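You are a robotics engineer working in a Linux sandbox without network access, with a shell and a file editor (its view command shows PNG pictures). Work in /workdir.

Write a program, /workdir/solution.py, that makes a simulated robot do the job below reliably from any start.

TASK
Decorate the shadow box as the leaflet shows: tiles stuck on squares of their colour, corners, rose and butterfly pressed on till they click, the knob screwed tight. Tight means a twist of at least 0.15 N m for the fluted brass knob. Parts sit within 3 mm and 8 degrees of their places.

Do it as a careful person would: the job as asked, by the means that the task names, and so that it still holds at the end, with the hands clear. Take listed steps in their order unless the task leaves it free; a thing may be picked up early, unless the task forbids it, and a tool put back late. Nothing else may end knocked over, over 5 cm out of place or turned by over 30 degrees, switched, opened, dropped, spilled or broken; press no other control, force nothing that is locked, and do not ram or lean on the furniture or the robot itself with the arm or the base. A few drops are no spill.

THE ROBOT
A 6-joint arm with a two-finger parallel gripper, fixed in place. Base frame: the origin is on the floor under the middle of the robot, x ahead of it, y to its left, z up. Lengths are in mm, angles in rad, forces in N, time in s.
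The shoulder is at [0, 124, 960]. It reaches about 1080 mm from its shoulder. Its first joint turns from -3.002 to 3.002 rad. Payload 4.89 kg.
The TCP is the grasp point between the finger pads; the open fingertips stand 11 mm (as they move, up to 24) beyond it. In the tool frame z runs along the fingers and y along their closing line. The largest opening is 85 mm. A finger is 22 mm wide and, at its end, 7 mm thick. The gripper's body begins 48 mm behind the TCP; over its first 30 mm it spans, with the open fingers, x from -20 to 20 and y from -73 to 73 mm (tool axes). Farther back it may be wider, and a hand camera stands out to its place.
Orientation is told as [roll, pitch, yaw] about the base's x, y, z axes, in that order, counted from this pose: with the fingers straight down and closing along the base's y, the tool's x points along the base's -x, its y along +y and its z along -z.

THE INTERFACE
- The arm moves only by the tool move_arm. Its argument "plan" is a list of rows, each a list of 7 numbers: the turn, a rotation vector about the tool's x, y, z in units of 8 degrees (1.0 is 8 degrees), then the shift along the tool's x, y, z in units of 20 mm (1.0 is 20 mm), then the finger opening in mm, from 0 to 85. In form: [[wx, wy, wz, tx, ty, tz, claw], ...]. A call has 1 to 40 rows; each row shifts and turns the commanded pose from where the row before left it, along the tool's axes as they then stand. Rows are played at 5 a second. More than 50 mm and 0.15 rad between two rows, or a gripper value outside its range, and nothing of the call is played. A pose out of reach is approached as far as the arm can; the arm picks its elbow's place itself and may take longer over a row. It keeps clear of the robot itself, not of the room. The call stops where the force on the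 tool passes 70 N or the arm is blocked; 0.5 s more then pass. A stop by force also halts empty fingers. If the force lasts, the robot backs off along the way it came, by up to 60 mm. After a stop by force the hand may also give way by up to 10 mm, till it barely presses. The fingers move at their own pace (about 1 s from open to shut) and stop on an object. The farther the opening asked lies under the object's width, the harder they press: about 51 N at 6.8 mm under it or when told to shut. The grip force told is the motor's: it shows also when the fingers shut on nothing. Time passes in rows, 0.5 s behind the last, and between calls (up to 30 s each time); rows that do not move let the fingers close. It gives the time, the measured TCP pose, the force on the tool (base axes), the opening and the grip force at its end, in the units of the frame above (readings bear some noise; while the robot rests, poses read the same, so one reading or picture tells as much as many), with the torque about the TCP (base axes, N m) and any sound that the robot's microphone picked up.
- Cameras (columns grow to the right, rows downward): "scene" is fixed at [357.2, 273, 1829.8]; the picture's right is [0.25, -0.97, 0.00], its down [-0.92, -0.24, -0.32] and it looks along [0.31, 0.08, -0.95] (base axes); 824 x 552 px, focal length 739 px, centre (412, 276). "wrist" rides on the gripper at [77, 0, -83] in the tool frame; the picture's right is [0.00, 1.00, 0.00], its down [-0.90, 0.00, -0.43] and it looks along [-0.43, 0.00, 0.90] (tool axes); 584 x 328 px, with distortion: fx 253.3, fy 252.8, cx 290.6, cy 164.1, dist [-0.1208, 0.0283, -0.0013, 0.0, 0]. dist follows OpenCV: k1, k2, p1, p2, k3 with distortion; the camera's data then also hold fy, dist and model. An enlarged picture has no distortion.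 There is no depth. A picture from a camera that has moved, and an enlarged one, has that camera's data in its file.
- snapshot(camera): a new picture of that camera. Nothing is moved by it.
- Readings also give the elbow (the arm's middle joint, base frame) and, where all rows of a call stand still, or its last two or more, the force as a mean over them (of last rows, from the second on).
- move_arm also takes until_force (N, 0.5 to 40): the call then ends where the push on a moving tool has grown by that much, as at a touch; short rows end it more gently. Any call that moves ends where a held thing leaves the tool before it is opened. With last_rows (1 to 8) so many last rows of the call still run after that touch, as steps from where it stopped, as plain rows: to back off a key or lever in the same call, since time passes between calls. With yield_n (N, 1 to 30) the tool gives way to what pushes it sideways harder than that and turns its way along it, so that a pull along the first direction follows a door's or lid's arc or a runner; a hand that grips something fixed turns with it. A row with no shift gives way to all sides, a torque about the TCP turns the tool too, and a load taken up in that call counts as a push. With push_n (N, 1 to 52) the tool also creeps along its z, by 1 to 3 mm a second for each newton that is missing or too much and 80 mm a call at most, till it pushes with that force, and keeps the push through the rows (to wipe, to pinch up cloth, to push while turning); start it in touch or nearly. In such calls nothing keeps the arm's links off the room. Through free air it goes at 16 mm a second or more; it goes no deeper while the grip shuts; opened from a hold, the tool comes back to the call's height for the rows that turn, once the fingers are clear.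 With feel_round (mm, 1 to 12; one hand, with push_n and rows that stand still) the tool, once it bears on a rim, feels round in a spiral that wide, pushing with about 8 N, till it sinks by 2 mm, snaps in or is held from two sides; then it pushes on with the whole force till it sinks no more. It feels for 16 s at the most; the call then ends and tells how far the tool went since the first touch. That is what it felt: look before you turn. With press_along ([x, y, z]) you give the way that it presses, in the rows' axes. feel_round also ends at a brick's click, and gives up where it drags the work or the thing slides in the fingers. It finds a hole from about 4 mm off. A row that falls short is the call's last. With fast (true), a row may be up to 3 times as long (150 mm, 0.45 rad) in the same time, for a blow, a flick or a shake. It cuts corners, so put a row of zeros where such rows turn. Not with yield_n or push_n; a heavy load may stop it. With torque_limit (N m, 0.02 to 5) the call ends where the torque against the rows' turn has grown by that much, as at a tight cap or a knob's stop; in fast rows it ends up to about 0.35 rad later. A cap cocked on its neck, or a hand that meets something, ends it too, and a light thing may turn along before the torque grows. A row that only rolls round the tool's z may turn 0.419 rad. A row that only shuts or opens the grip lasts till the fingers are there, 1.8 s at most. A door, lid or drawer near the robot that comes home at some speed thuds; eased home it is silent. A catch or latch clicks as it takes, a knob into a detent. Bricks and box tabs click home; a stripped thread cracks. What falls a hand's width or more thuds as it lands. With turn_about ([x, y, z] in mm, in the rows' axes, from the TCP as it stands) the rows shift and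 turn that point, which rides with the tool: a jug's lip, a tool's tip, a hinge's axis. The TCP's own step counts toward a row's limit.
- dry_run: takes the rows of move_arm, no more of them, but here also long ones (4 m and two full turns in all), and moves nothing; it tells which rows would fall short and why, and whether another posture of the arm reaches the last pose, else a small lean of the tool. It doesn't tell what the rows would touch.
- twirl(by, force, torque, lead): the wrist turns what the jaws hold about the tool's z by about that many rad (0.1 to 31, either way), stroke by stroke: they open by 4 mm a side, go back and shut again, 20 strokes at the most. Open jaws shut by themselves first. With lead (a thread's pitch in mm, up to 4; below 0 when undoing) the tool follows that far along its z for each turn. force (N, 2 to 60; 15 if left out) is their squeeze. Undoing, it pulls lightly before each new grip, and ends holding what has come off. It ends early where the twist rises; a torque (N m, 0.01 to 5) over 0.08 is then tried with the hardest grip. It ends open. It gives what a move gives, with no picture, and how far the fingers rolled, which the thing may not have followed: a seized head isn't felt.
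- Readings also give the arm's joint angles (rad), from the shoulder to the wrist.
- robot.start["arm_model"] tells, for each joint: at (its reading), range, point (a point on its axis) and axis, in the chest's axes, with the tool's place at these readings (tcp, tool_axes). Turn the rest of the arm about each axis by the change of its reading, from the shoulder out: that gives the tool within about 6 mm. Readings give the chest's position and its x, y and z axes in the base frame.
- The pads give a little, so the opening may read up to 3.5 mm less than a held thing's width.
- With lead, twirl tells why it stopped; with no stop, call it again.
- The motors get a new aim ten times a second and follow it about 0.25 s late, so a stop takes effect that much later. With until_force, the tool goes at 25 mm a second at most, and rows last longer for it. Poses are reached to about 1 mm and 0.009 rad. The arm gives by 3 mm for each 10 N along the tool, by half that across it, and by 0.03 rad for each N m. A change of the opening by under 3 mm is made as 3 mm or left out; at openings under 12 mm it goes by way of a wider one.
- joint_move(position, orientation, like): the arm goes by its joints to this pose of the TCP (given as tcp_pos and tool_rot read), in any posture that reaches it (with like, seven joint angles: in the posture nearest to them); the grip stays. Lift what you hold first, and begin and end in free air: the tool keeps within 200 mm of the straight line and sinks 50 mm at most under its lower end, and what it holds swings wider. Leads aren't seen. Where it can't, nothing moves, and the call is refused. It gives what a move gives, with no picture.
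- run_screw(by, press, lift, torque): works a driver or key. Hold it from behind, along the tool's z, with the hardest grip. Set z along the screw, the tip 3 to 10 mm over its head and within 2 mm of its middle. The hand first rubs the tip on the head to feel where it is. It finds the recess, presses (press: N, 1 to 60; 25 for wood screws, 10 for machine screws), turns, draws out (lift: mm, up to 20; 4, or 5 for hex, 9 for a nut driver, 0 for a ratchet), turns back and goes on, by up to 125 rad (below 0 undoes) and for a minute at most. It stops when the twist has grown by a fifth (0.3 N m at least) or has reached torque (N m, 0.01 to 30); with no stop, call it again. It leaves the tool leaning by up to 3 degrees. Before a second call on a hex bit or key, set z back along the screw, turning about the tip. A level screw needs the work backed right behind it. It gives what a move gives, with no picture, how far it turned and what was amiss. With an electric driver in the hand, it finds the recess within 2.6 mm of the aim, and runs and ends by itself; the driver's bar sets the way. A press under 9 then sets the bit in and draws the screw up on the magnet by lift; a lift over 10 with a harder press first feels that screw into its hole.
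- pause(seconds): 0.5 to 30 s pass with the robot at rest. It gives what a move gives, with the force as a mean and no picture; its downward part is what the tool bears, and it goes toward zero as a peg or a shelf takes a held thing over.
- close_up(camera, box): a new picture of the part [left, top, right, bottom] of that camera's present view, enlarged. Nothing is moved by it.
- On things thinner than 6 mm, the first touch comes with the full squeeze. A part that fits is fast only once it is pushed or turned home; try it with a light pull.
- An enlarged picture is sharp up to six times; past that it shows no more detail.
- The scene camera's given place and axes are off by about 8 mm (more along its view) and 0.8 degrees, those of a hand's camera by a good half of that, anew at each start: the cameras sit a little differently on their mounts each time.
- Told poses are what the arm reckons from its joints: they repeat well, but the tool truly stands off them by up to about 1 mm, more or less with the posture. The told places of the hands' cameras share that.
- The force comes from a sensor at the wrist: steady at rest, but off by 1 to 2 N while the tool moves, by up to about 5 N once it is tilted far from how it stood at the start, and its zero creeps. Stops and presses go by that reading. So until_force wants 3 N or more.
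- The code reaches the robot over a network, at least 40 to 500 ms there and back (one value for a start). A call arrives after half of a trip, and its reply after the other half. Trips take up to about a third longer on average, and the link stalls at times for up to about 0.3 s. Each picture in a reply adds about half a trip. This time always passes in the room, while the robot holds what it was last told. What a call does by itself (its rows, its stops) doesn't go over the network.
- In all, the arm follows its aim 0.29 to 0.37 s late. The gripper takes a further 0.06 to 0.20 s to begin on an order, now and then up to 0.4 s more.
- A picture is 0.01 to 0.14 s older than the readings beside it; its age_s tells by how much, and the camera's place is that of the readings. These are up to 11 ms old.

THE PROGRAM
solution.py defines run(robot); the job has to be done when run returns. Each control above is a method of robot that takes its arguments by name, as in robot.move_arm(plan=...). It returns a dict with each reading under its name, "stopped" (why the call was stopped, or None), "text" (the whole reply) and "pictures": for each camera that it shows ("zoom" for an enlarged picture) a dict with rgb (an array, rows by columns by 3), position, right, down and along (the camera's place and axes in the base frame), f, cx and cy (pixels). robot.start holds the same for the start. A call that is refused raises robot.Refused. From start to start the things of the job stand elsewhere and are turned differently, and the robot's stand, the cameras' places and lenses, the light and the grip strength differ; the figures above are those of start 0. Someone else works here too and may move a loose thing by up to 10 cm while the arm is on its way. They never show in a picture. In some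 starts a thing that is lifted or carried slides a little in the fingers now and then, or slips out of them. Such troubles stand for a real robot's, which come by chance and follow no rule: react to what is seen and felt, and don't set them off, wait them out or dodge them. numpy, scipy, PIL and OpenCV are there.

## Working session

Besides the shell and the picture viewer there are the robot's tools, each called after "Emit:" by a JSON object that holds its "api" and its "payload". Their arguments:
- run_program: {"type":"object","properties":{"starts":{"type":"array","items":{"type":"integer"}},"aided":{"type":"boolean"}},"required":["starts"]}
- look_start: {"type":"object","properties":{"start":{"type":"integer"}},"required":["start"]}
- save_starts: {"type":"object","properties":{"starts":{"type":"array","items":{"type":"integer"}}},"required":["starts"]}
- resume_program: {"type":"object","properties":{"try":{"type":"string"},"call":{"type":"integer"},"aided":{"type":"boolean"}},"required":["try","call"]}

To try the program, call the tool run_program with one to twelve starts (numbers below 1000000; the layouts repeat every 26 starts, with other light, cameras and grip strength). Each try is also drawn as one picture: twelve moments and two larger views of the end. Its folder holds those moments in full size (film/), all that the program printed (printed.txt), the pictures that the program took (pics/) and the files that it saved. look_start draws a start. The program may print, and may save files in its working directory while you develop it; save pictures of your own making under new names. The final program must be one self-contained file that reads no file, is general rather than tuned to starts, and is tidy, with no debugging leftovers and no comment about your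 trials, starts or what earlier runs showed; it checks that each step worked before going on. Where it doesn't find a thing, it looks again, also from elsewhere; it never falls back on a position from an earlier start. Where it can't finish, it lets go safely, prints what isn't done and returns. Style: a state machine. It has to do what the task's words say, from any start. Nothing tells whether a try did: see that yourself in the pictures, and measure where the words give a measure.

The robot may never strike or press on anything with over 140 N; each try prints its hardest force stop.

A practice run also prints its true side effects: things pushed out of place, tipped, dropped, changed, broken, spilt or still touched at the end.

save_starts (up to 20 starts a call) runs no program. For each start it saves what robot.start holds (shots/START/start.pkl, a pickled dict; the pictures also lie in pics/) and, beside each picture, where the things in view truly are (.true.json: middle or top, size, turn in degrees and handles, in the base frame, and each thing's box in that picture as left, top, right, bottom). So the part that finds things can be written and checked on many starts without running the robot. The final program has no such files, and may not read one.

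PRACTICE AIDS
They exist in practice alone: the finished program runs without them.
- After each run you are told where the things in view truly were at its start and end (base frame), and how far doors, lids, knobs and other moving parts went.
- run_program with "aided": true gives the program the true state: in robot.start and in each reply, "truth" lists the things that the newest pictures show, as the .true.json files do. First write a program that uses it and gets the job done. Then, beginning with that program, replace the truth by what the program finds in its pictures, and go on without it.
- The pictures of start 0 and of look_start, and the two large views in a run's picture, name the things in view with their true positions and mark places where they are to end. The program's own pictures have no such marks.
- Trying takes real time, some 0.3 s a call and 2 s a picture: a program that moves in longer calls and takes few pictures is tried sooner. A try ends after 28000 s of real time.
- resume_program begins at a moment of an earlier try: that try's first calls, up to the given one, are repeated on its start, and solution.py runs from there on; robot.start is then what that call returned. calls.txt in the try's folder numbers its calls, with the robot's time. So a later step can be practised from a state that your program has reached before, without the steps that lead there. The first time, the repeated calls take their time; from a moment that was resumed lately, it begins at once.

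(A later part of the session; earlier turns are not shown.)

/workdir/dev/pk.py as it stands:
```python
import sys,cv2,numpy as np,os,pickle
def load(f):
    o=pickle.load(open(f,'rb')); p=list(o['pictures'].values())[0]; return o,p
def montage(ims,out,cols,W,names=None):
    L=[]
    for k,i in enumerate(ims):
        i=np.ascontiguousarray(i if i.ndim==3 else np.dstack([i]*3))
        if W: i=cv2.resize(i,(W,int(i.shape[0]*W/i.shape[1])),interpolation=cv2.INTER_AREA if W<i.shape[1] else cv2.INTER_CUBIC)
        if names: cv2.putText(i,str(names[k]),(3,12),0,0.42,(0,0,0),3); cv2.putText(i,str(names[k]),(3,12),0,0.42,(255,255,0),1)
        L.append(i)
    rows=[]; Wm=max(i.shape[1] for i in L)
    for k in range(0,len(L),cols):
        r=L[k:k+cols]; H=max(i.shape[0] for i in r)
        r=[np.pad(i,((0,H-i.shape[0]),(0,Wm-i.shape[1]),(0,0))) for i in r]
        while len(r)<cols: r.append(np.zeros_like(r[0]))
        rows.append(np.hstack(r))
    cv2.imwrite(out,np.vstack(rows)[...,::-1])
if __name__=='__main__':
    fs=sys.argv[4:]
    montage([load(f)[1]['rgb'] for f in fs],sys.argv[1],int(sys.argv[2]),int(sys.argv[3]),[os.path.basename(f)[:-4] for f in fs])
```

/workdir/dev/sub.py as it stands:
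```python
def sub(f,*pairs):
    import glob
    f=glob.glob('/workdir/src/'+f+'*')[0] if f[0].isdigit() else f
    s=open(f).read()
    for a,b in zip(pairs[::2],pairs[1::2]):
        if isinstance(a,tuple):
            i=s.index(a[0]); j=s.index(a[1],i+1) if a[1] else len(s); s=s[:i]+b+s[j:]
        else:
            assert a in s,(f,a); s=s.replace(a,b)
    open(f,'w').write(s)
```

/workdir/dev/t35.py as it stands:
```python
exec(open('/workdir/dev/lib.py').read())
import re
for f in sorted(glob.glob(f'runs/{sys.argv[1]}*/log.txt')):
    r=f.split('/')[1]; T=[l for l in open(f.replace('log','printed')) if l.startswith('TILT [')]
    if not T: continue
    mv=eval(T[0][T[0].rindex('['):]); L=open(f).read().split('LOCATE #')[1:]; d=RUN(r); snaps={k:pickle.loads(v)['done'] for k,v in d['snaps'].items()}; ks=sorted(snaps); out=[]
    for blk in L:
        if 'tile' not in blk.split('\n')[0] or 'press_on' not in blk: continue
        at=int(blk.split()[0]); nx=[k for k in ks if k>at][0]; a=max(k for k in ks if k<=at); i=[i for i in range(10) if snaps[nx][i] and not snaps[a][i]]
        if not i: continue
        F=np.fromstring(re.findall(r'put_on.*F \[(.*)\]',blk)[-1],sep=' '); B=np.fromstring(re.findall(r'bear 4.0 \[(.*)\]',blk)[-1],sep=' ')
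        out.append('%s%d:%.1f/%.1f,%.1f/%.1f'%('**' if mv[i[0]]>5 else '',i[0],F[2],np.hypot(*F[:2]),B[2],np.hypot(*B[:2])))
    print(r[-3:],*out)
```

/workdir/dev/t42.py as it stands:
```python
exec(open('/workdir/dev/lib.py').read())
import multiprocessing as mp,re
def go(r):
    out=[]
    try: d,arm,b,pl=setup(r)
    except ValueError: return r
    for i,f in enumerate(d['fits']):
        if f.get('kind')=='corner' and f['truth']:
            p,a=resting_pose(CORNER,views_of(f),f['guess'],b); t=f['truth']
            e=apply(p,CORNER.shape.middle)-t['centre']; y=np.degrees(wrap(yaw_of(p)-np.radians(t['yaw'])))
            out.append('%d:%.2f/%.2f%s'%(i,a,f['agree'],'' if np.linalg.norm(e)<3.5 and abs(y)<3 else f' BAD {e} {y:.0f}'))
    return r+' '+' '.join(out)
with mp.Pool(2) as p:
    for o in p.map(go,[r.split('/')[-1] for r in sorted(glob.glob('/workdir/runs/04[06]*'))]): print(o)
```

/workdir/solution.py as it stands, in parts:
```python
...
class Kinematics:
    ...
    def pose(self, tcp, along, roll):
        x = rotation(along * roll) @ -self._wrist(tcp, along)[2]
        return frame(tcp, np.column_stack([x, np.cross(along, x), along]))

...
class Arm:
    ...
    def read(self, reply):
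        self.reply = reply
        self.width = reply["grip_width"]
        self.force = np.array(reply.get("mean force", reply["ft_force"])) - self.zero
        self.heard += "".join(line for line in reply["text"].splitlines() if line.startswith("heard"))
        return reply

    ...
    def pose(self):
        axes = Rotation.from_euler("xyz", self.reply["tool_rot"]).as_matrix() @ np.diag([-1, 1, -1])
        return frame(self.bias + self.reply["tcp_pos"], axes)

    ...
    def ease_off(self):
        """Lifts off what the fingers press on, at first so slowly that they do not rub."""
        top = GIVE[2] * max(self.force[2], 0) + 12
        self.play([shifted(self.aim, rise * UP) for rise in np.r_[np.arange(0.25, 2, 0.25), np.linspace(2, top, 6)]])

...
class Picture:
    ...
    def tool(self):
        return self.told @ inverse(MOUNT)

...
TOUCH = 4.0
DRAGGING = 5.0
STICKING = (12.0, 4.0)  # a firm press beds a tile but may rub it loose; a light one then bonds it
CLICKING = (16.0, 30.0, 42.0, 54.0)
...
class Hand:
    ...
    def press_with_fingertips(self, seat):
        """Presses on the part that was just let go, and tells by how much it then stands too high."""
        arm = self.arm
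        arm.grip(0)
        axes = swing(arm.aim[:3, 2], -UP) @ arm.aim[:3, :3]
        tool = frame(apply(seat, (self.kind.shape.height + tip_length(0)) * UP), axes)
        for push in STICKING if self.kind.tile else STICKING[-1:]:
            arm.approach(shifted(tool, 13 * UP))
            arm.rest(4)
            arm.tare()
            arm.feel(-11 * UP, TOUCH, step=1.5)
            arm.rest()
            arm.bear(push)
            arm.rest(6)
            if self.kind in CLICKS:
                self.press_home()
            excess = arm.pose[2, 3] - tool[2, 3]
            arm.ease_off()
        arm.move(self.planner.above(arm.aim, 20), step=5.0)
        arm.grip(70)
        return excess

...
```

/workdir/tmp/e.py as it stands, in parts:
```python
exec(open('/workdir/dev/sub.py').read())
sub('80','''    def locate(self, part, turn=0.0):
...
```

```bash
cd /workdir; python dev/t35.py 046 | tr ' ' '\n' | grep , | sed 's/.*,//' | cut -d/ -f1 | sort -n | uniq -c | tr '\n' ';'; echo; python dev/t35.py 040 | tr ' ' '\n' | grep , | sed 's/[0-9]:.*,/ /' | cut -d/ -f1 | awk '{print $NF, (NF>1?"L":"")}' | sort -n | uniq -c | tr -s ' ' | tr '\n' ';'; echo; sed "s#exec(open('/workdir/dev/lib.py').read())#exec(open('/workdir/dev/lib.py').read().replace('/workdir/src/','/workdir/tmp/src_046/'))#; s#04\[06\]\*#040_start27[15]#" dev/t42.py > tmp/t.py; python tmp/t.py; cat dev/stick.py | cut -c1-200
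```

```text
      7 2.7;      8 2.8;     13 2.9;     11 3.0;      8 3.1;     12 3.2;      7 3.3;      7 3.4;     12 3.5;      3 3.6;      4 3.7;      1 4.0;      1 4.6;      2 4.8;      2 4.9;      2 5.2;

040_start271 92:0.82/0.87 99:0.86/0.91 101:0.74/0.87 108:0.64/0.86 110:0.84/0.93 117:0.80/0.90 119:0.82/0.93
040_start275 90:0.96/0.96 92:0.87/0.92 99:0.73/0.86 BAD [ 1.32  2.96 -1.69] -1 106:0.87/0.92 113:0.88/0.93

CAP=3000
_survey=Job.survey
def _s(j):
    r=_survey(j); b=j.bench
    b.places=b.places[:10]
    return r
Job.survey=_s
TREAT=[('tip',f) for f in (3,5,2,7.5,3,5,2,7.5,3,5)]; DONE=[]
def _tip(j):
    arm=j.arm; arm.grip(0)
    axes=swing(arm.aim[:3,2],-UP)@arm.aim[:3,:3]; tool=frame(apply(j.seat,(9+tip_length(0))*UP),axes)
    arm.approach(shifted(tool,10*UP)); arm.approach(shifted(tool,2*UP)); arm.rest(); arm.tare()
def _to(arm,f):
    for k in range(20):
        if arm.force[2]>f-1: break
        arm.play([shifted(arm.aim,-(0.35 if f<9 else 1.5)*UP)]*3)
def _f(j):
    h=j.hand; arm=j.arm; how,f=TREAT[len(DONE)%10]; note=''
    if how=='gripped':
        h.set_tile(j.seat); arm.bear(f); arm.play([shifted(arm.aim,1.5*arm.pose[:3,1]*[1,1,0])]*3); arm.bear(4)
    else:
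        tool=j.seat@inverse(h.held); arm.approach(shifted(tool,18*UP)); arm.settle(shifted(tool,2*UP))
    y=arm.pose[:3,1]*[1,1,0]; j.part.pose=j.seat
    if how=='side':
        arm.grip(28); b=arm.aim
        for d in (3,3.6,4.2,4.8,0,-1.5,-2.2,-2.9,-3.5,0): arm.play([shifted(b,d*y)]*6)
    h.let_go(20)
    if how in('tip','down','shove'):
        _tip(j); _to(arm,f); arm.rest(4)
        if how=='down': arm.bear(5); arm.rest(4)
        if how=='shove': arm.play([shifted(arm.aim,1.5*y)]*3)
        note='[%.1f/%.1f]'%(arm.force[2],np.linalg.norm(arm.force[:2]))
        arm.move(shifted(arm.aim,30*UP),step=5)
    arm.grip(70); DONE.append((note,j.place)); j.place.done=True; j.effort=0
    return State.CHOOSE
Job.fasten=_f
def _score(job):
    b=job.bench; arm=job.arm; K=arm.kinematics; box=b.box
    def read():
        arm.claw=85; arm.move(*job.planner.route(job.planner.vantages(b.box[:3,3],420)[0]))
        ts=_truths(job,b.box,[(-103,-60),(60,-103),(-103,60),(-60,-103)]); tb=[t for t in ts if 'gessoed' in t['name']][0]; box=frame((*tb['centre'][:2],tb['foot_top_z'][0]+36),yaw=np.radians(tb['yaw'
        return [min(np.linalg.norm(apply(box@p.seat,(0,0,4.5))-t['centre']) for t in ts) for how,p in DONE]
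    before=read()
    tool=min([box@frame((103,0,5),rotation(UP*(k+.5)*np.pi)@np.diag([-1,1,-1])) for k in range(2)],key=lambda t:abs(K.roll(t)))
    arm.claw=70; job.hand.carry(shifted(tool,60*UP)); arm.move(tool,step=10); arm.grip(30); held=inverse(tool)@box
    up=shifted(box,170*UP-130*b.desk[:3,0]); arm.move(shifted(tool,60*UP),up@inverse(held),step=10)
    arm.play([up@frame(axes=rotation(unit([1,-1,0])*np.radians(a)))@inverse(held) for a in [*range(0,51,3),*[51]*6,*range(51,-1,-3)]])
    arm.move(shifted(tool,60*UP),shifted(tool,15*UP),step=10); arm.feel(-25*UP,8); arm.grip(70); arm.move(shifted(tool,60*UP))
    print('TILT',' '.join('%s:%.0f>%.0f'%(how,x,y) for (how,p),x,y in zip(DONE,before,read())))Traceback (most recent call last):
  File "/workdir/dev/t35.py", line 11, in <module>
    F=np.fromstring(re.findall(r'put_on.*F \[(.*)\]',blk)[-1],sep=' '); B=np.fromstring(re.findall(r'bear 4.0 \[(.*)\]',blk)[-1],sep=' ')
                                                                                        ~~~~~~~~~~~~~~~~~~~~~~~~~~~~~~~~~~~~^^^^
IndexError: list index out of range
```

```bash
cd /workdir; grep -n "STICKING" runs/040_start273/solution.py | head -4 | cut -c1-160; sed -e "s/; B=np.fromstring.*/; B=np.fromstring((re.findall(r'bear [\\\\d.]+ \\\\[(.*)\\\\]',blk) or ['0 0 0'])[-1],sep=' ')/" dev/t35.py > tmp/t.py; python tmp/t.py 040 | cut -c1-220
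```

```text
1440:STICKING = 3.5  # a harder press rubs sideways and tears the glue
1595:        arm.bear(STICKING)
1973:_wrap(Arm,'bear',lambda r,s,f:(f>7 or f==STICKING) and log('   bear',f,s.force,'z %.1f'%s.pose[2,3]))
184 9:6.2/1.0,3.5/1.1 4:6.2/1.6,2.3/0.5 7:4.6/2.0,2.4/0.9 2:5.7/0.6,2.7/0.8 3:4.8/1.8,2.3/0.5 0:5.1/0.2,3.2/0.5 1:5.8/0.8,2.6/0.7 5:7.1/1.6,2.8/0.4 **6:5.7/1.3,3.5/1.3 8:5.1/0.2,3.6/0.5
187 8:4.7/1.6,3.2/0.6 4:6.2/1.1,2.5/0.4 6:4.8/1.2,2.2/0.5 3:6.0/1.4,3.1/0.3 2:6.3/1.2,2.6/0.4 1:5.3/0.7,3.0/0.8 5:5.6/0.9,2.4/0.4 7:7.1/1.4,3.3/0.7 0:4.6/1.1,3.1/0.2 9:4.7/1.0,2.9/0.3
260 9:5.9/1.5,3.4/0.9 4:5.3/2.7,2.7/0.7 **7:4.7/0.4,2.6/0.8 3:6.1/1.5,2.2/0.4 2:5.8/1.6,3.2/1.1 0:5.7/1.5,2.4/0.4 6:4.8/1.3,2.8/0.1 1:6.2/0.6,3.3/0.7 5:4.8/1.3,2.4/0.2 8:4.7/0.5,3.3/0.7
263 8:4.7/1.2,2.9/0.6 3:6.5/1.4,2.6/0.2 5:5.0/1.3,3.2/0.2 4:6.2/1.6,2.2/0.3 2:5.0/1.6,2.8/0.2 1:6.3/2.0,3.1/0.6 7:4.5/0.7,2.3/0.7 9:5.1/0.8,3.0/0.5 0:6.7/2.0,3.0/0.2 **6:4.7/1.4,2.7/0.5
271 9:5.6/1.6,3.2/0.4 4:4.8/0.9,2.9/0.4 3:6.2/1.7,2.5/0.4 2:6.1/1.6,2.4/0.3 **6:4.8/1.1,2.4/0.5 1:4.6/0.8,2.6/0.5 0:6.3/1.4,2.7/0.3 5:6.0/1.3,2.6/0.3 8:4.9/1.0,3.2/0.6 7:4.8/1.3,3.1/0.6
273 3:6.2/1.5,2.3/0.6 9:5.0/2.6,3.0/0.3 8:6.1/1.5,2.5/1.3 1:6.6/1.0,2.7/0.6 6:5.1/0.4,2.9/0.3 0:6.1/1.1,2.9/0.7 7:5.1/1.9,2.6/0.8 2:5.4/1.6,2.8/0.8 4:5.1/1.0,2.5/0.3 5:5.0/1.2,2.7/0.4
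275 9:4.7/1.0,4.4/0.1 4:5.3/1.4,2.6/0.1 3:4.8/0.8,3.0/0.1 7:5.8/1.1,3.3/0.8 1:7.0/1.2,2.9/0.7 5:6.2/1.3,2.4/0.7 2:6.1/2.4,2.4/0.4 0:4.8/0.6,3.2/0.4 6:6.8/2.4,2.7/0.5 8:4.7/1.4,3.9/1.3
276 9:5.9/0.9,3.5/0.4 7:7.4/1.8,2.8/0.4 **4:4.7/0.5,3.1/0.5 3:4.9/1.1,2.4/0.3 2:4.9/1.2,3.3/0.1 5:6.1/1.0,2.5/0.2 0:5.4/0.4,3.0/0.3 6:5.7/0.6,3.2/0.1 8:5.2/1.5,2.8/0.1 1:6.6/1.5,3.3/0.4
277 6:5.0/1.4,3.1/0.3 8:5.1/0.6,2.5/0.4 4:4.7/1.8,3.0/0.2 3:4.8/1.0,2.6/0.5 2:4.6/1.2,2.6/0.1 1:4.6/1.4,2.3/0.5 9:4.6/1.2,2.9/0.7 5:5.3/0.1,2.4/0.2 **0:4.8/1.1,2.8/0.5 7:5.0/1.6,3.3/0.7
```

```bash
cd /workdir; python - <<'E'
exec(open('dev/sub.py').read())
sub('85','''STICKING = (12.0, 4.0)  # a firm press beds a tile but may rub it loose; a light one then bonds it''',
'''STICKING = (12.0, TOUCH, TOUCH, TOUCH)  # a firm press beds a tile; the last one is to be light, so as not to rub''',
'''for push in STICKING if self.kind.tile else STICKING[-1:]:''','''for push in STICKING if self.kind.tile else (TOUCH,):''',
'''            excess = arm.pose[2, 3] - tool[2, 3]
            arm.ease_off()
''','''            excess, light = arm.pose[2, 3] - tool[2, 3], arm.force[2] < TOUCH
            arm.ease_off()
            if light:
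                break
''')
E
cat src/*.py > solution.py; python -m py_compile solution.py && echo ok; head -30 solution.py
```

```text
ok
from dataclasses import dataclass
from enum import Enum, auto
from functools import lru_cache
from itertools import product

import cv2
import numpy as np
from scipy import ndimage
from scipy.optimize import least_squares
from scipy.spatial import cKDTree
from scipy.spatial.transform import Rotation

UP = np.array([0.0, 0.0, 1.0])


class Setback(Exception):
    """A step did not work out; the state machine decides what to do next."""


# ---------------------------------------------------------------- geometry

def unit(v):
    v = np.asarray(v, float)
    return v / np.maximum(np.linalg.norm(v, axis=-1, keepdims=True), 1e-12)


def wrap(angle, period=2 * np.pi):
    return (angle + period / 2) % period - period / 2
```

Emit:
{"api": "run_program", "payload": {"starts": [2000,2001,2002,2003,2004,2005,2006,2007,2008,2009,2010,2022]}}

```text
start 2000: the program ran to its end; ended at 2092 s after 1105 calls; force stops 0; side effects: none; picture: runs/047_start2000/film.png
truly, at the start (base frame, mm): gessoed shadow box middle [572.0, 462.0, 758.0], turned -93.0 degrees; teal pearl tile middle [435.0, 188.0, 734.0], turned 78.0 degrees; pink pearl tile middle [499.0, 256.0, 743.0], turned -150.0 degrees; teal pearl tile middle [761.0, 197.0, 734.0], turned 101.0 degrees; pink pearl tile middle [620.0, 207.0, 743.0], turned 83.0 degrees; teal pearl tile middle [500.0, 55.0, 738.0], turned 132.0 degrees; pink pearl tile middle [628.0, 99.0, 743.0], turned -85.0 degrees; teal pearl tile middle [437.0, 133.0, 739.0], turned 49.0 degrees; pink pearl tile middle [446.0, 90.0, 741.0], turned -174.0 degrees; teal pearl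 tile middle [705.0, 162.0, 743.0], turned 28.0 degrees; pink pearl tile middle [562.0, 109.0, 743.0], turned -35.0 degrees; filigree corner middle [469.0, 889.0, 736.0], turned 52.0 degrees; filigree corner middle [459.0, 687.0, 744.0], turned -158.0 degrees; filigree corner middle [561.0, 821.0, 744.0], turned -69.0 degrees; filigree corner middle [543.0, 713.0, 744.0], turned -180.0 degrees; brass keyhole trim middle [759.0, 785.0, 734.0], turned 85.0 degrees
truly, at the end (base frame, mm): gessoed shadow box middle [571.0, 462.0, 758.0], turned -93.0 degrees; teal pearl tile middle [577.0, 564.0, 770.0], turned 87.0 degrees; pink pearl tile middle [471.0, 527.0, 770.0], turned -93.0 degrees; teal pearl tile middle [517.0, 568.0, 771.0], turned 177.0 degrees; pink pearl tile middle [466.0, 407.0, 771.0], turned 87.0 degrees; teal pearl tile middle [469.0, 497.0, 770.0], turned -93.0 degrees; pink pearl tile middle [469.0, 467.0, 770.0], turned -92.0 degrees; teal pearl tile middle [468.0, 438.0, 770.0], turned 178.0 degrees; pink pearl tile middle [548.0, 566.0, 771.0], turned 177.0 degrees; teal pearl tile middle [635.0, 562.0, 770.0], turned -3.0 degrees; pink pearl tile middle [607.0, 564.0, 770.0], turned -3.0 degrees; filigree corner middle [465.0, 365.0, 772.0], turned -4.0 degrees; filigree corner middle [668.0, 355.0, 772.0], turned 87.0 degrees; filigree corner middle [475.0, 569.0, 772.0], turned -92.0 degrees; filigree corner middle [678.0, 559.0, 772.0], turned 177.0 degrees; brass keyhole trim middle [674.0, 456.0, 770.0], turned -93.0 degrees
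The box is decorated.

start 2001: the program ran to its end; ended at 2058 s after 1039 calls; force stops 0; side effects: none; picture: runs/047_start2001/film.png
truly, at the start (base frame, mm): gessoed shadow box middle [553.0, 448.0, 758.0], turned -89.0 degrees; teal pearl tile middle [671.0, 273.0, 742.0], turned 130.0 degrees; pink pearl tile middle [448.0, 284.0, 734.0], turned 26.0 degrees; teal pearl tile middle [606.0, 115.0, 743.0], turned 44.0 degrees; pink pearl tile middle [655.0, 144.0, 743.0], turned -83.0 degrees; teal pearl tile middle [750.0, 118.0, 734.0], turned -45.0 degrees; pink pearl tile middle [579.0, 56.0, 734.0], turned -162.0 degrees; teal pearl tile middle [439.0, 218.0, 739.0], turned -177.0 degrees; pink pearl tile middle [546.0, 283.0, 734.0], turned 99.0 degrees; teal pearl tile middle [722.0, 162.0, 743.0], turned -51.0 degrees; pink pearl tile middle [755.0, 203.0, 734.0], turned 17.0 degrees; filigree corner middle [462.0, 888.0, 736.0], turned 88.0 degrees; filigree corner middle [454.0, 666.0, 746.0], turned -47.0 degrees; filigree corner middle [543.0, 799.0, 744.0], turned 90.0 degrees; filigree corner middle [624.0, 791.0, 744.0], turned -91.0 degrees; brass keyhole trim middle [741.0, 741.0, 741.0], turned -149.0 degrees
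truly, at the end (base frame, mm): gessoed shadow box middle [552.0, 448.0, 758.0], turned -89.0 degrees; teal pearl tile middle [611.0, 553.0, 770.0], turned -180.0 degrees; pink pearl tile middle [450.0, 507.0, 770.0], turned 91.0 degrees; teal pearl tile middle [450.0, 417.0, 770.0], turned 90.0 degrees; pink pearl tile middle [448.0, 448.0, 770.0], turned 1.0 degrees; teal pearl tile middle [448.0, 477.0, 771.0], turned 91.0 degrees; pink pearl tile middle [450.0, 387.0, 770.0], turned 1.0 degrees; teal pearl tile middle [490.0, 551.0, 770.0], turned -179.0 degrees; pink pearl tile middle [522.0, 551.0, 771.0], turned 1.0 degrees; teal pearl tile middle [549.0, 552.0, 770.0], turned -90.0 degrees; pink pearl tile middle [581.0, 552.0, 771.0], turned 91.0 degrees; filigree corner middle [655.0, 348.0, 772.0], turned 90.0 degrees; filigree corner middle [451.0, 345.0, 772.0], turned 1.0 degrees; filigree corner middle [653.0, 552.0, 772.0], turned -179.0 degrees; filigree corner middle [449.0, 549.0, 772.0], turned -88.0 degrees; brass keyhole trim middle [655.0, 449.0, 770.0], turned -89.0 degrees
PICK: the fingers met something on the way to the teal tile
The box is decorated.

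start 2002: the program ran to its end; ended at 2061 s after 1019 calls; force stops 0; side effects: none; picture: runs/047_start2002/film.png
truly, at the start (base frame, mm): gessoed shadow box middle [673.0, 339.0, 758.0], turned -92.0 degrees; teal pearl tile middle [536.0, 57.0, 734.0], turned -75.0 degrees; pink pearl tile middle [779.0, 154.0, 743.0], turned 111.0 degrees; teal pearl tile middle [611.0, 66.0, 743.0], turned 127.0 degrees; pink pearl tile middle [810.0, -17.0, 743.0], turned -69.0 degrees; teal pearl tile middle [790.0, 66.0, 743.0], turned -69.0 degrees; pink pearl tile middle [614.0, 10.0, 743.0], turned 95.0 degrees; teal pearl tile middle [679.0, 167.0, 743.0], turned 75.0 degrees; pink pearl tile middle [788.0, 110.0, 743.0], turned 36.0 degrees; teal pearl tile middle [674.0, 81.0, 743.0], turned 56.0 degrees; pink pearl tile middle [768.0, -45.0, 738.0], turned 151.0 degrees; filigree corner middle [615.0, 559.0, 744.0], turned -60.0 degrees; filigree corner middle [606.0, 664.0, 744.0], turned 151.0 degrees; filigree corner middle [741.0, 772.0, 736.0], turned -137.0 degrees; filigree corner middle [559.0, 753.0, 737.0], turned 26.0 degrees; brass keyhole trim middle [795.0, 630.0, 742.0], turned -90.0 degrees
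truly, at the end (base frame, mm): gessoed shadow box middle [673.0, 339.0, 758.0], turned -92.0 degrees; teal pearl tile middle [569.0, 313.0, 770.0], turned -2.0 degrees; pink pearl tile middle [706.0, 440.0, 770.0], turned 88.0 degrees; teal pearl tile middle [677.0, 442.0, 770.0], turned 88.0 degrees; pink pearl tile middle [572.0, 403.0, 771.0], turned -2.0 degrees; teal pearl tile middle [737.0, 440.0, 770.0], turned -92.0 degrees; pink pearl tile middle [568.0, 283.0, 770.0], turned 88.0 degrees; teal pearl tile middle [570.0, 373.0, 770.0], turned 178.0 degrees; pink pearl tile middle [570.0, 343.0, 771.0], turned -2.0 degrees; teal pearl tile middle [616.0, 444.0, 771.0], turned 88.0 degrees; pink pearl tile middle [647.0, 444.0, 770.0], turned 178.0 degrees; filigree corner middle [575.0, 445.0, 772.0], turned -92.0 degrees; filigree corner middle [771.0, 233.0, 772.0], turned 87.0 degrees; filigree corner middle [778.0, 437.0, 772.0], turned 177.0 degrees; filigree corner middle [567.0, 241.0, 772.0], turned -2.0 degrees; brass keyhole trim middle [776.0, 335.0, 770.0], turned -92.0 degrees
PICK: the arm did not get there (stopped in row 5: the held thing left the tool; the commanded pose is now the measured one)
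PICK: the keyhole trim is not where it was
The box is decorated.

start 2003: the program ran to its end; ended at 1718 s after 913 calls; force stops 0; side effects: none; picture: runs/047_start2003/film.png
truly, at the start (base frame, mm): gessoed shadow box middle [610.0, -34.0, 758.0], turned 98.0 degrees; teal pearl tile middle [558.0, -219.0, 740.0], turned -31.0 degrees; pink pearl tile middle [517.0, -234.0, 743.0], turned 95.0 degrees; teal pearl tile middle [823.0, -292.0, 734.0], turned -175.0 degrees; pink pearl tile middle [745.0, -425.0, 742.0], turned -80.0 degrees; teal pearl tile middle [746.0, -319.0, 743.0], turned -105.0 degrees; pink pearl tile middle [549.0, -296.0, 743.0], turned -85.0 degrees; teal pearl tile middle [668.0, -244.0, 743.0], turned -173.0 degrees; pink pearl tile middle [496.0, -343.0, 740.0], turned 115.0 degrees; teal pearl tile middle [653.0, -405.0, 743.0], turned 71.0 degrees; pink pearl tile middle [728.0, -376.0, 743.0], turned 142.0 degrees; filigree corner middle [540.0, 290.0, 744.0], turned -90.0 degrees; filigree corner middle [687.0, 254.0, 744.0], turned 72.0 degrees; filigree corner middle [511.0, 367.0, 736.0], turned 113.0 degrees; filigree corner middle [608.0, 251.0, 744.0], turned 128.0 degrees; brass keyhole trim middle [769.0, 245.0, 742.0], turned 81.0 degrees
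truly, at the end (base frame, mm): gessoed shadow box middle [582.0, -20.0, 758.0], turned 99.0 degrees; teal pearl tile middle [539.0, -132.0, 770.0], turned 99.0 degrees; pink pearl tile middle [675.0, 56.0, 770.0], turned 99.0 degrees; teal pearl tile middle [679.0, 25.0, 771.0], turned 9.0 degrees; pink pearl tile middle [628.0, -117.0, 770.0], turned 9.0 degrees; teal pearl tile middle [658.0, -112.0, 771.0], turned -82.0 degrees; pink pearl tile middle [684.0, -4.0, 771.0], turned -81.0 degrees; teal pearl tile middle [689.0, -34.0, 770.0], turned -172.0 degrees; pink pearl tile middle [694.0, -64.0, 771.0], turned 9.0 degrees; teal pearl tile middle [599.0, -122.0, 770.0], turned 99.0 degrees; pink pearl tile middle [569.0, -127.0, 771.0], turned -171.0 degrees; filigree corner middle [466.0, 65.0, 772.0], turned -81.0 degrees; filigree corner middle [498.0, -137.0, 772.0], turned 8.0 degrees; filigree corner middle [699.0, -105.0, 772.0], turned 98.0 degrees; filigree corner middle [667.0, 97.0, 772.0], turned -171.0 degrees; brass keyhole trim middle [480.0, -37.0, 770.0], turned 98.0 degrees
The box is decorated.

start 2004: the program ran to its end; ended at 1930 s after 981 calls; force stops 0; side effects: none; picture: runs/047_start2004/film.png
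truly, at the start (base frame, mm): gessoed shadow box middle [563.0, 370.0, 758.0], turned -87.0 degrees; teal pearl tile middle [638.0, 115.0, 743.0], turned -120.0 degrees; pink pearl tile middle [679.0, 162.0, 743.0], turned 87.0 degrees; teal pearl tile middle [750.0, 77.0, 734.0], turned -108.0 degrees; pink pearl tile middle [699.0, 101.0, 743.0], turned -107.0 degrees; teal pearl tile middle [466.0, -11.0, 743.0], turned -14.0 degrees; pink pearl tile middle [691.0, -4.0, 743.0], turned -69.0 degrees; teal pearl tile middle [557.0, 183.0, 739.0], turned 154.0 degrees; pink pearl tile middle [444.0, 150.0, 740.0], turned 0.0 degrees; teal pearl tile middle [599.0, -28.0, 743.0], turned -134.0 degrees; pink pearl tile middle [701.0, 59.0, 743.0], turned 164.0 degrees; filigree corner middle [630.0, 782.0, 736.0], turned 45.0 degrees; filigree corner middle [562.0, 696.0, 744.0], turned 96.0 degrees; filigree corner middle [428.0, 562.0, 740.0], turned 173.0 degrees; filigree corner middle [500.0, 609.0, 744.0], turned -168.0 degrees; brass keyhole trim middle [757.0, 664.0, 739.0], turned 144.0 degrees
truly, at the end (base frame, mm): gessoed shadow box middle [562.0, 371.0, 758.0], turned -87.0 degrees; teal pearl tile middle [618.0, 477.0, 770.0], turned -87.0 degrees; pink pearl tile middle [459.0, 366.0, 770.0], turned 93.0 degrees; teal pearl tile middle [460.0, 336.0, 770.0], turned 3.0 degrees; pink pearl tile middle [463.0, 307.0, 771.0], turned -177.0 degrees; teal pearl tile middle [558.0, 474.0, 770.0], turned 3.0 degrees; pink pearl tile middle [457.0, 426.0, 770.0], turned 2.0 degrees; teal pearl tile middle [457.0, 397.0, 771.0], turned -178.0 degrees; pink pearl tile middle [528.0, 473.0, 770.0], turned 2.0 degrees; teal pearl tile middle [498.0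, 471.0, 771.0], turned -87.0 degrees; pink pearl tile middle [588.0, 475.0, 770.0], turned -177.0 degrees; filigree corner middle [465.0, 264.0, 772.0], turned 2.0 degrees; filigree corner middle [456.0, 468.0, 772.0], turned -87.0 degrees; filigree corner middle [660.0, 477.0, 772.0], turned -176.0 degrees; filigree corner middle [669.0, 273.0, 772.0], turned 94.0 degrees; brass keyhole trim middle [665.0, 375.0, 770.0], turned -87.0 degrees
The box is decorated.

start 2005: the program ran to its end; ended at 1753 s after 938 calls; force stops 0; side effects: none; picture: runs/047_start2005/film.png
truly, at the start (base frame, mm): gessoed shadow box middle [620.0, 356.0, 758.0], turned -86.0 degrees; teal pearl tile middle [738.0, 121.0, 743.0], turned -102.0 degrees; pink pearl tile middle [714.0, 182.0, 739.0], turned -117.0 degrees; teal pearl tile middle [791.0, -6.0, 734.0], turned 91.0 degrees; pink pearl tile middle [522.0, 16.0, 743.0], turned -151.0 degrees; teal pearl tile middle [660.0, -40.0, 739.0], turned -114.0 degrees; pink pearl tile middle [605.0, 70.0, 743.0], turned 47.0 degrees; teal pearl tile middle [650.0, 122.0, 743.0], turned -90.0 degrees; pink pearl tile middle [646.0, 185.0, 738.0], turned 48.0 degrees; teal pearl tile middle [653.0, 20.0, 743.0], turned 162.0 degrees; pink pearl tile middle [792.0, 95.0, 739.0], turned -157.0 degrees; filigree corner middle [659.0, 556.0, 744.0], turned -158.0 degrees; filigree corner middle [539.0, 627.0, 744.0], turned 0.0 degrees; filigree corner middle [593.0, 699.0, 744.0], turned 90.0 degrees; filigree corner middle [566.0, 788.0, 736.0], turned -22.0 degrees; brass keyhole trim middle [789.0, 699.0, 741.0], turned 167.0 degrees
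truly, at the end (base frame, mm): gessoed shadow box middle [619.0, 356.0, 758.0], turned -86.0 degrees; teal pearl tile middle [672.0, 463.0, 771.0], turned -86.0 degrees; pink pearl tile middle [583.0, 456.0, 770.0], turned -176.0 degrees; teal pearl tile middle [553.0, 455.0, 770.0], turned 94.0 degrees; pink pearl tile middle [513.0, 408.0, 771.0], turned -176.0 degrees; teal pearl tile middle [515.0, 378.0, 770.0], turned 94.0 degrees; pink pearl tile middle [643.0, 461.0, 771.0], turned 94.0 degrees; teal pearl tile middle [519.0, 319.0, 771.0], turned -86.0 degrees; pink pearl tile middle [521.0, 288.0, 770.0], turned 94.0 degrees; teal pearl tile middle [613.0, 459.0, 771.0], turned -177.0 degrees; pink pearl tile middle [517.0, 349.0, 771.0], turned 4.0 degrees; filigree corner middle [714.0, 465.0, 772.0], turned -176.0 degrees; filigree corner middle [525.0, 247.0, 772.0], turned 4.0 degrees; filigree corner middle [728.0, 261.0, 772.0], turned 93.0 degrees; filigree corner middle [511.0, 451.0, 772.0], turned -86.0 degrees; brass keyhole trim middle [723.0, 363.0, 770.0], turned -86.0 degrees
PICK: the pink tile is not where it was
The box is decorated.

start 2006: the program ran to its end; ended at 1727 s after 908 calls; force stops 0; side effects: none; picture: runs/047_start2006/film.png
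truly, at the start (base frame, mm): gessoed shadow box middle [552.0, -410.0, 758.0], turned -135.0 degrees; teal pearl tile middle [305.0, -489.0, 743.0], turned -155.0 degrees; pink pearl tile middle [389.0, -543.0, 743.0], turned -161.0 degrees; teal pearl tile middle [430.0, -707.0, 743.0], turned -176.0 degrees; pink pearl tile middle [375.0, -623.0, 743.0], turned 81.0 degrees; teal pearl tile middle [334.0, -646.0, 743.0], turned -180.0 degrees; pink pearl tile middle [280.0, -653.0, 743.0], turned 44.0 degrees; teal pearl tile middle [490.0, -636.0, 743.0], turned 159.0 degrees; pink pearl tile middle [416.0, -509.0, 734.0], turned -42.0 degrees; teal pearl tile middle [305.0, -712.0, 740.0], turned 106.0 degrees; pink pearl tile middle [403.0, -751.0, 743.0], turned 71.0 degrees; filigree corner middle [670.0, -241.0, 744.0], turned 145.0 degrees; filigree corner middle [646.0, -116.0, 743.0], turned -29.0 degrees; filigree corner middle [748.0, -31.0, 737.0], turned 28.0 degrees; filigree corner middle [817.0, -88.0, 736.0], turned -131.0 degrees; brass keyhole trim middle [880.0, -302.0, 741.0], turned 22.0 degrees
truly, at the end (base frame, mm): gessoed shadow box middle [551.0, -410.0, 758.0], turned -135.0 degrees; teal pearl tile middle [667.0, -379.0, 771.0], turned -135.0 degrees; pink pearl tile middle [520.0, -294.0, 770.0], turned 135.0 degrees; teal pearl tile middle [624.0, -337.0, 770.0], turned -135.0 degrees; pink pearl tile middle [603.0, -316.0, 770.0], turned 135.0 degrees; teal pearl tile middle [582.0, -295.0, 770.0], turned -135.0 degrees; pink pearl tile middle [478.0, -337.0, 770.0], turned 45.0 degrees; teal pearl tile middle [456.0, -358.0, 771.0], turned 45.0 degrees; pink pearl tile middle [645.0, -358.0, 770.0], turned 45.0 degrees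; teal pearl tile middle [500.0, -315.0, 771.0], turned 135.0 degrees; pink pearl tile middle [435.0, -380.0, 771.0], turned 135.0 degrees; filigree corner middle [695.0, -410.0, 772.0], turned 136.0 degrees; filigree corner middle [551.0, -554.0, 772.0], turned 44.0 degrees; filigree corner middle [407.0, -410.0, 772.0], turned -45.0 degrees; filigree corner middle [551.0, -265.0, 772.0], turned -135.0 degrees; brass keyhole trim middle [624.0, -482.0, 770.0], turned -136.0 degrees
The box is decorated.

start 2007: the program ran to its end; ended at 1824 s after 827 calls; force stops 0; side effects: none; picture: runs/047_start2007/film.png
truly, at the start (base frame, mm): gessoed shadow box middle [630.0, 350.0, 758.0], turned -90.0 degrees; teal pearl tile middle [746.0, 156.0, 743.0], turned -82.0 degrees; pink pearl tile middle [495.0, 132.0, 741.0], turned -26.0 degrees; teal pearl tile middle [762.0, -30.0, 742.0], turned 6.0 degrees; pink pearl tile middle [665.0, 11.0, 743.0], turned 100.0 degrees; teal pearl tile middle [575.0, -17.0, 743.0], turned -160.0 degrees; pink pearl tile middle [543.0, 45.0, 743.0], turned -176.0 degrees; teal pearl tile middle [627.0, 150.0, 743.0], turned 88.0 degrees; pink pearl tile middle [570.0, 166.0, 743.0], turned -60.0 degrees; teal pearl tile middle [638.0, 91.0, 743.0], turned 50.0 degrees; pink pearl tile middle [709.0, -35.0, 741.0], turned 49.0 degrees; filigree corner middle [582.0, 766.0, 736.0], turned -169.0 degrees; filigree corner middle [533.0, 553.0, 744.0], turned -84.0 degrees; filigree corner middle [503.0, 738.0, 742.0], turned -73.0 degrees; filigree corner middle [593.0, 613.0, 744.0], turned 180.0 degrees; brass keyhole trim middle [781.0, 647.0, 742.0], turned 177.0 degrees
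truly, at the end (base frame, mm): gessoed shadow box middle [629.0, 350.0, 758.0], turned -90.0 degrees; teal pearl tile middle [630.0, 452.0, 771.0], turned -90.0 degrees; pink pearl tile middle [659.0, 453.0, 770.0], turned 0.0 degrees; teal pearl tile middle [526.0, 321.0, 771.0], turned 90.0 degrees; pink pearl tile middle [527.0, 290.0, 771.0], turned 90.0 degrees; teal pearl tile middle [569.0, 453.0, 771.0], turned 180.0 degrees; pink pearl tile middle [527.0, 351.0, 771.0], turned -90.0 degrees; teal pearl tile middle [689.0, 453.0, 770.0], turned 90.0 degrees; pink pearl tile middle [526.0, 410.0, 771.0], turned 0.0 degrees; teal pearl tile middle [526.0, 381.0, 770.0], turned 90.0 degrees; pink pearl tile middle [599.0, 453.0, 770.0], turned 0.0 degrees; filigree corner middle [776.0, 454.0, 745.0], turned 0.0 degrees; filigree corner middle [528.0, 248.0, 772.0], turned 0.0 degrees; filigree corner middle [527.0, 452.0, 772.0], turned -88.0 degrees; filigree corner middle [731.0, 452.0, 772.0], turned -179.0 degrees; brass keyhole trim middle [782.0, 647.0, 742.0], turned 177.0 degrees
AIM: the arm did not get there (stopped in row 13: the held thing left the tool; the commanded pose is now the measured one)
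LOCATE: no corner lies where one seemed to
LOCATE: no corner lies where one seemed to
LOCATE: no corner lies where one seemed to
LOCATE: no corner lies where one seemed to
No corner is to be found.
Not done: corner, keyhole trim, knob, rose, butterfly.

start 2008: the program ran to its end; ended at 1943 s after 989 calls; force stops 0; side effects: none; picture: runs/047_start2008/film.png
truly, at the start (base frame, mm): gessoed shadow box middle [672.0, 355.0, 758.0], turned -90.0 degrees; teal pearl tile middle [570.0, 161.0, 743.0], turned -64.0 degrees; pink pearl tile middle [745.0, 179.0, 739.0], turned 119.0 degrees; teal pearl tile middle [793.0, 49.0, 743.0], turned -57.0 degrees; pink pearl tile middle [801.0, -28.0, 743.0], turned -137.0 degrees; teal pearl tile middle [751.0, -44.0, 734.0], turned -77.0 degrees; pink pearl tile middle [692.0, -11.0, 743.0], turned 125.0 degrees; teal pearl tile middle [551.0, 16.0, 743.0], turned 147.0 degrees; pink pearl tile middle [678.0, 167.0, 742.0], turned -90.0 degrees; teal pearl tile middle [847.0, 93.0, 734.0], turned 171.0 degrees; pink pearl tile middle [595.0, -14.0, 743.0], turned -127.0 degrees; filigree corner middle [561.0, 753.0, 741.0], turned -20.0 degrees; filigree corner middle [589.0, 627.0, 744.0], turned 0.0 degrees; filigree corner middle [699.0, 790.0, 736.0], turned 56.0 degrees; filigree corner middle [573.0, 555.0, 744.0], turned -54.0 degrees; brass keyhole trim middle [846.0, 690.0, 740.0], turned -33.0 degrees
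truly, at the end (base frame, mm): gessoed shadow box middle [671.0, 355.0, 758.0], turned -90.0 degrees; teal pearl tile middle [611.0, 459.0, 770.0], turned -90.0 degrees; pink pearl tile middle [568.0, 415.0, 770.0], turned -180.0 degrees; teal pearl tile middle [731.0, 460.0, 770.0], turned -89.0 degrees; pink pearl tile middle [641.0, 459.0, 770.0], turned -90.0 degrees; teal pearl tile middle [569.0, 325.0, 770.0], turned 90.0 degrees; pink pearl tile middle [702.0, 459.0, 771.0], turned -180.0 degrees; teal pearl tile middle [569.0, 386.0, 770.0], turned -90.0 degrees; pink pearl tile middle [569.0, 296.0, 771.0], turned -90.0 degrees; teal pearl tile middle [671.0, 459.0, 770.0], turned 90.0 degrees; pink pearl tile middle [569.0, 355.0, 770.0], turned -90.0 degrees; filigree corner middle [569.0, 457.0, 772.0], turned -88.0 degrees; filigree corner middle [774.0, 254.0, 772.0], turned 90.0 degrees; filigree corner middle [570.0, 253.0, 772.0], turned 2.0 degrees; filigree corner middle [773.0, 458.0, 772.0], turned 179.0 degrees; brass keyhole trim middle [775.0, 356.0, 770.0], turned -90.0 degrees
The box is decorated.

start 2009: the program ran to its end; ended at 1786 s after 927 calls; force stops 0; side effects: none; picture: runs/047_start2009/film.png
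truly, at the start (base frame, mm): gessoed shadow box middle [542.0, -301.0, 758.0], turned -136.0 degrees; teal pearl tile middle [338.0, -366.0, 738.0], turned -117.0 degrees; pink pearl tile middle [499.0, -623.0, 734.0], turned -54.0 degrees; teal pearl tile middle [200.0, -546.0, 739.0], turned 177.0 degrees; pink pearl tile middle [323.0, -600.0, 743.0], turned -143.0 degrees; teal pearl tile middle [335.0, -479.0, 743.0], turned 104.0 degrees; pink pearl tile middle [318.0, -662.0, 734.0], turned -55.0 degrees; teal pearl tile middle [481.0, -517.0, 741.0], turned -74.0 degrees; pink pearl tile middle [427.0, -484.0, 743.0], turned -131.0 degrees; teal pearl tile middle [248.0, -582.0, 740.0], turned 23.0 degrees; pink pearl tile middle [266.0, -485.0, 743.0], turned -167.0 degrees; filigree corner middle [604.0, -91.0, 742.0], turned -55.0 degrees; filigree corner middle [830.0, -11.0, 736.0], turned -24.0 degrees; filigree corner middle [711.0, -127.0, 744.0], turned 135.0 degrees; brass keyhole trim middle [831.0, -223.0, 742.0], turned -135.0 degrees; fluted brass knob middle [896.0, -80.0, 746.0], turned 23.0 degrees
truly, at the end (base frame, mm): gessoed shadow box middle [541.0, -301.0, 758.0], turned -137.0 degrees; teal pearl tile middle [616.0, -230.0, 770.0], turned -46.0 degrees; pink pearl tile middle [471.0, -225.0, 770.0], turned -47.0 degrees; teal pearl tile middle [575.0, -186.0, 771.0], turned -137.0 degrees; pink pearl tile middle [596.0, -208.0, 770.0], turned -137.0 degrees; teal pearl tile middle [449.0, -246.0, 770.0], turned 133.0 degrees; pink pearl tile middle [427.0, -268.0, 771.0], turned -46.0 degrees; teal pearl tile middle [658.0, -274.0, 770.0], turned -136.0 degrees; pink pearl tile middle [514.0, -185.0, 771.0], turned -137.0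 degrees; teal pearl tile middle [492.0, -206.0, 770.0], turned -136.0 degrees; pink pearl tile middle [637.0, -251.0, 770.0], turned -137.0 degrees; filigree corner middle [545.0, -157.0, 772.0], turned -136.0 degrees; filigree corner middle [537.0, -445.0, 772.0], turned 45.0 degrees; filigree corner middle [397.0, -297.0, 772.0], turned -46.0 degrees; filigree corner middle [686.0, -305.0, 772.0], turned 134.0 degrees; brass keyhole trim middle [612.0, -376.0, 770.0], turned -136.0 degrees
PICK: the teal tile is not where it was
The box is decorated.

start 2010: the program ran to its end; ended at 1587 s after 900 calls; force stops 0; side effects: none; picture: runs/047_start2010/film.png
truly, at the start (base frame, mm): gessoed shadow box middle [484.0, 441.0, 758.0], turned -47.0 degrees; teal pearl tile middle [668.0, 375.0, 743.0], turned -25.0 degrees; pink pearl tile middle [631.0, 347.0, 743.0], turned 4.0 degrees; teal pearl tile middle [716.0, 264.0, 743.0], turned 172.0 degrees; pink pearl tile middle [680.0, 143.0, 742.0], turned 139.0 degrees; teal pearl tile middle [687.0, 315.0, 743.0], turned 1.0 degrees; pink pearl tile middle [805.0, 341.0, 743.0], turned 22.0 degrees; teal pearl tile middle [601.0, 186.0, 743.0], turned 33.0 degrees; pink pearl tile middle [552.0, 216.0, 740.0], turned 26.0 degrees; teal pearl tile middle [773.0, 372.0, 743.0], turned -58.0 degrees; pink pearl tile middle [793.0, 426.0, 734.0], turned 136.0 degrees; filigree corner middle [179.0, 653.0, 744.0], turned -45.0 degrees; filigree corner middle [221.0, 612.0, 744.0], turned 45.0 degrees; filigree corner middle [264.0, 571.0, 744.0], turned 45.0 degrees; filigree corner middle [92.0, 717.0, 736.0], turned 121.0 degrees; brass keyhole trim middle [349.0, 817.0, 742.0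], turned -175.0 degrees
truly, at the end (base frame, mm): gessoed shadow box middle [483.0, 441.0, 758.0], turned -47.0 degrees; teal pearl tile middle [413.0, 516.0, 770.0], turned -47.0 degrees; pink pearl tile middle [434.0, 537.0, 771.0], turned 43.0 degrees; teal pearl tile middle [368.0, 475.0, 770.0], turned -137.0 degrees; pink pearl tile middle [391.0, 496.0, 770.0], turned -137.0 degrees; teal pearl tile middle [456.0, 557.0, 770.0], turned 43.0 degrees; pink pearl tile middle [367.0, 415.0, 770.0], turned -47.0 degrees; teal pearl tile middle [387.0, 393.0, 770.0], turned 43.0 degrees; pink pearl tile middle [408.0, 371.0, 770.0], turned -47.0 degrees; teal pearl tile middle [429.0, 348.0, 770.0], turned -137.0 degrees; pink pearl tile middle [449.0, 327.0, 770.0], turned 43.0 degrees; filigree corner middle [339.0, 446.0, 772.0], turned -46.0 degrees; filigree corner middle [627.0, 436.0, 772.0], turned 133.0 degrees; filigree corner middle [488.0, 585.0, 772.0], turned -134.0 degrees; filigree corner middle [478.0, 297.0, 772.0], turned 43.0 degrees; brass keyhole trim middle [558.0, 512.0, 770.0], turned -47.0 degrees
The box is decorated.

start 2022: the program ran to its end; ended at 1911 s after 924 calls; force stops 0; side effects: none; picture: runs/047_start2022/film.png
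truly, at the start (base frame, mm): gessoed shadow box middle [558.0, 392.0, 758.0], turned -91.0 degrees; teal pearl tile middle [506.0, 215.0, 743.0], turned -175.0 degrees; pink pearl tile middle [573.0, 215.0, 743.0], turned 64.0 degrees; teal pearl tile middle [641.0, 114.0, 743.0], turned 156.0 degrees; pink pearl tile middle [710.0, 135.0, 743.0], turned -37.0 degrees; teal pearl tile middle [467.0, 67.0, 743.0], turned -95.0 degrees; pink pearl tile middle [594.0, 40.0, 743.0], turned -161.0 degrees; teal pearl tile middle [482.0, 173.0, 743.0], turned -1.0 degrees; pink pearl tile middle [618.0, 219.0, 743.0], turned -62.0 degrees; teal pearl tile middle [590.0, 87.0, 743.0], turned -90.0 degrees; pink pearl tile middle [514.0, 3.0, 734.0], turned 170.0 degrees; filigree corner middle [461.0, 671.0, 744.0], turned -38.0 degrees; filigree corner middle [463.0, 830.0, 736.0], turned 66.0 degrees; filigree corner middle [545.0, 835.0, 736.0], turned 75.0 degrees; filigree corner middle [543.0, 663.0, 744.0], turned -180.0 degrees; brass keyhole trim middle [739.0, 726.0, 740.0], turned 117.0 degrees
truly, at the end (base frame, mm): gessoed shadow box middle [558.0, 392.0, 758.0], turned -91.0 degrees; teal pearl tile middle [454.0, 364.0, 771.0], turned -92.0 degrees; pink pearl tile middle [455.0, 394.0, 770.0], turned 88.0 degrees; teal pearl tile middle [456.0, 424.0, 771.0], turned -92.0 degrees; pink pearl tile middle [590.0, 494.0, 770.0], turned -1.0 degrees; teal pearl tile middle [561.0, 494.0, 771.0], turned -92.0 degrees; pink pearl tile middle [530.0, 495.0, 770.0], turned 179.0 degrees; teal pearl tile middle [620.0, 493.0, 770.0], turned -1.0 degrees; pink pearl tile middle [454.0, 334.0, 770.0], turned -92.0 degrees; teal pearl tile middle [500.0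, 496.0, 771.0], turned -92.0 degrees; pink pearl tile middle [456.0, 453.0, 770.0], turned -91.0 degrees; filigree corner middle [458.0, 496.0, 772.0], turned -91.0 degrees; filigree corner middle [453.0, 292.0, 772.0], turned -1.0 degrees; filigree corner middle [657.0, 287.0, 772.0], turned 88.0 degrees; filigree corner middle [662.0, 491.0, 772.0], turned 179.0 degrees; brass keyhole trim middle [661.0, 389.0, 770.0], turned -92.0 degrees
The box is decorated.
```

```bash
cd /workdir; ls runs/047_start2007/ runs/047_start2007/film; ls runs/047_start2007/pics/*zoom.png | tail -50 | xargs -n1 basename | tr '\n' ' '; cat runs/047_start2007/printed.txt | tail -8
```

```text
runs/047_start2007/:
calls.txt
film
film.png
pics
printed.txt
solution.py

runs/047_start2007/film:
00_0s.png
01_50s.png
02_106s.png
03_174s.png
04_270s.png
05_415s.png
06_642s.png
07_794s.png
08_984s.png
09_1218s.png
10_1498s.png
11_1824s.png
736_zoom.png 744_zoom.png 745_zoom.png 746_zoom.png 767_zoom.png 768_zoom.png 770_zoom.png 772_zoom.png 775_zoom.png 783_zoom.png 784_zoom.png 785_zoom.png 806_zoom.png 807_zoom.png 809_zoom.png 811_zoom.png 815_zoom.png 817_zoom.png 820_zoom.png 824_zoom.png 826_zoom.png 828_zoom.png 832_zoom.png 834_zoom.png 836_zoom.png 840_zoom.png 842_zoom.png 844_zoom.png 846_zoom.png 848_zoom.png 851_zoom.png 853_zoom.png 855_zoom.png 857_zoom.png 859_zoom.png 861_zoom.png 863_zoom.png 865_zoom.png 867_zoom.png 869_zoom.png 871_zoom.png 873_zoom.png 876_zoom.png 878_zoom.png 880_zoom.png 882_zoom.png 884_zoom.png 886_zoom.png 888_zoom.png 890_zoom.png AIM: the arm did not get there (stopped in row 13: the held thing left the tool; the commanded pose is now the measured one)
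LOCATE: no corner lies where one seemed to
LOCATE: no corner lies where one seemed to
LOCATE: no corner lies where one seemed to
LOCATE: no corner lies where one seemed to
No corner is to be found.
Not done: corner, keyhole trim, knob, rose, butterfly.
```

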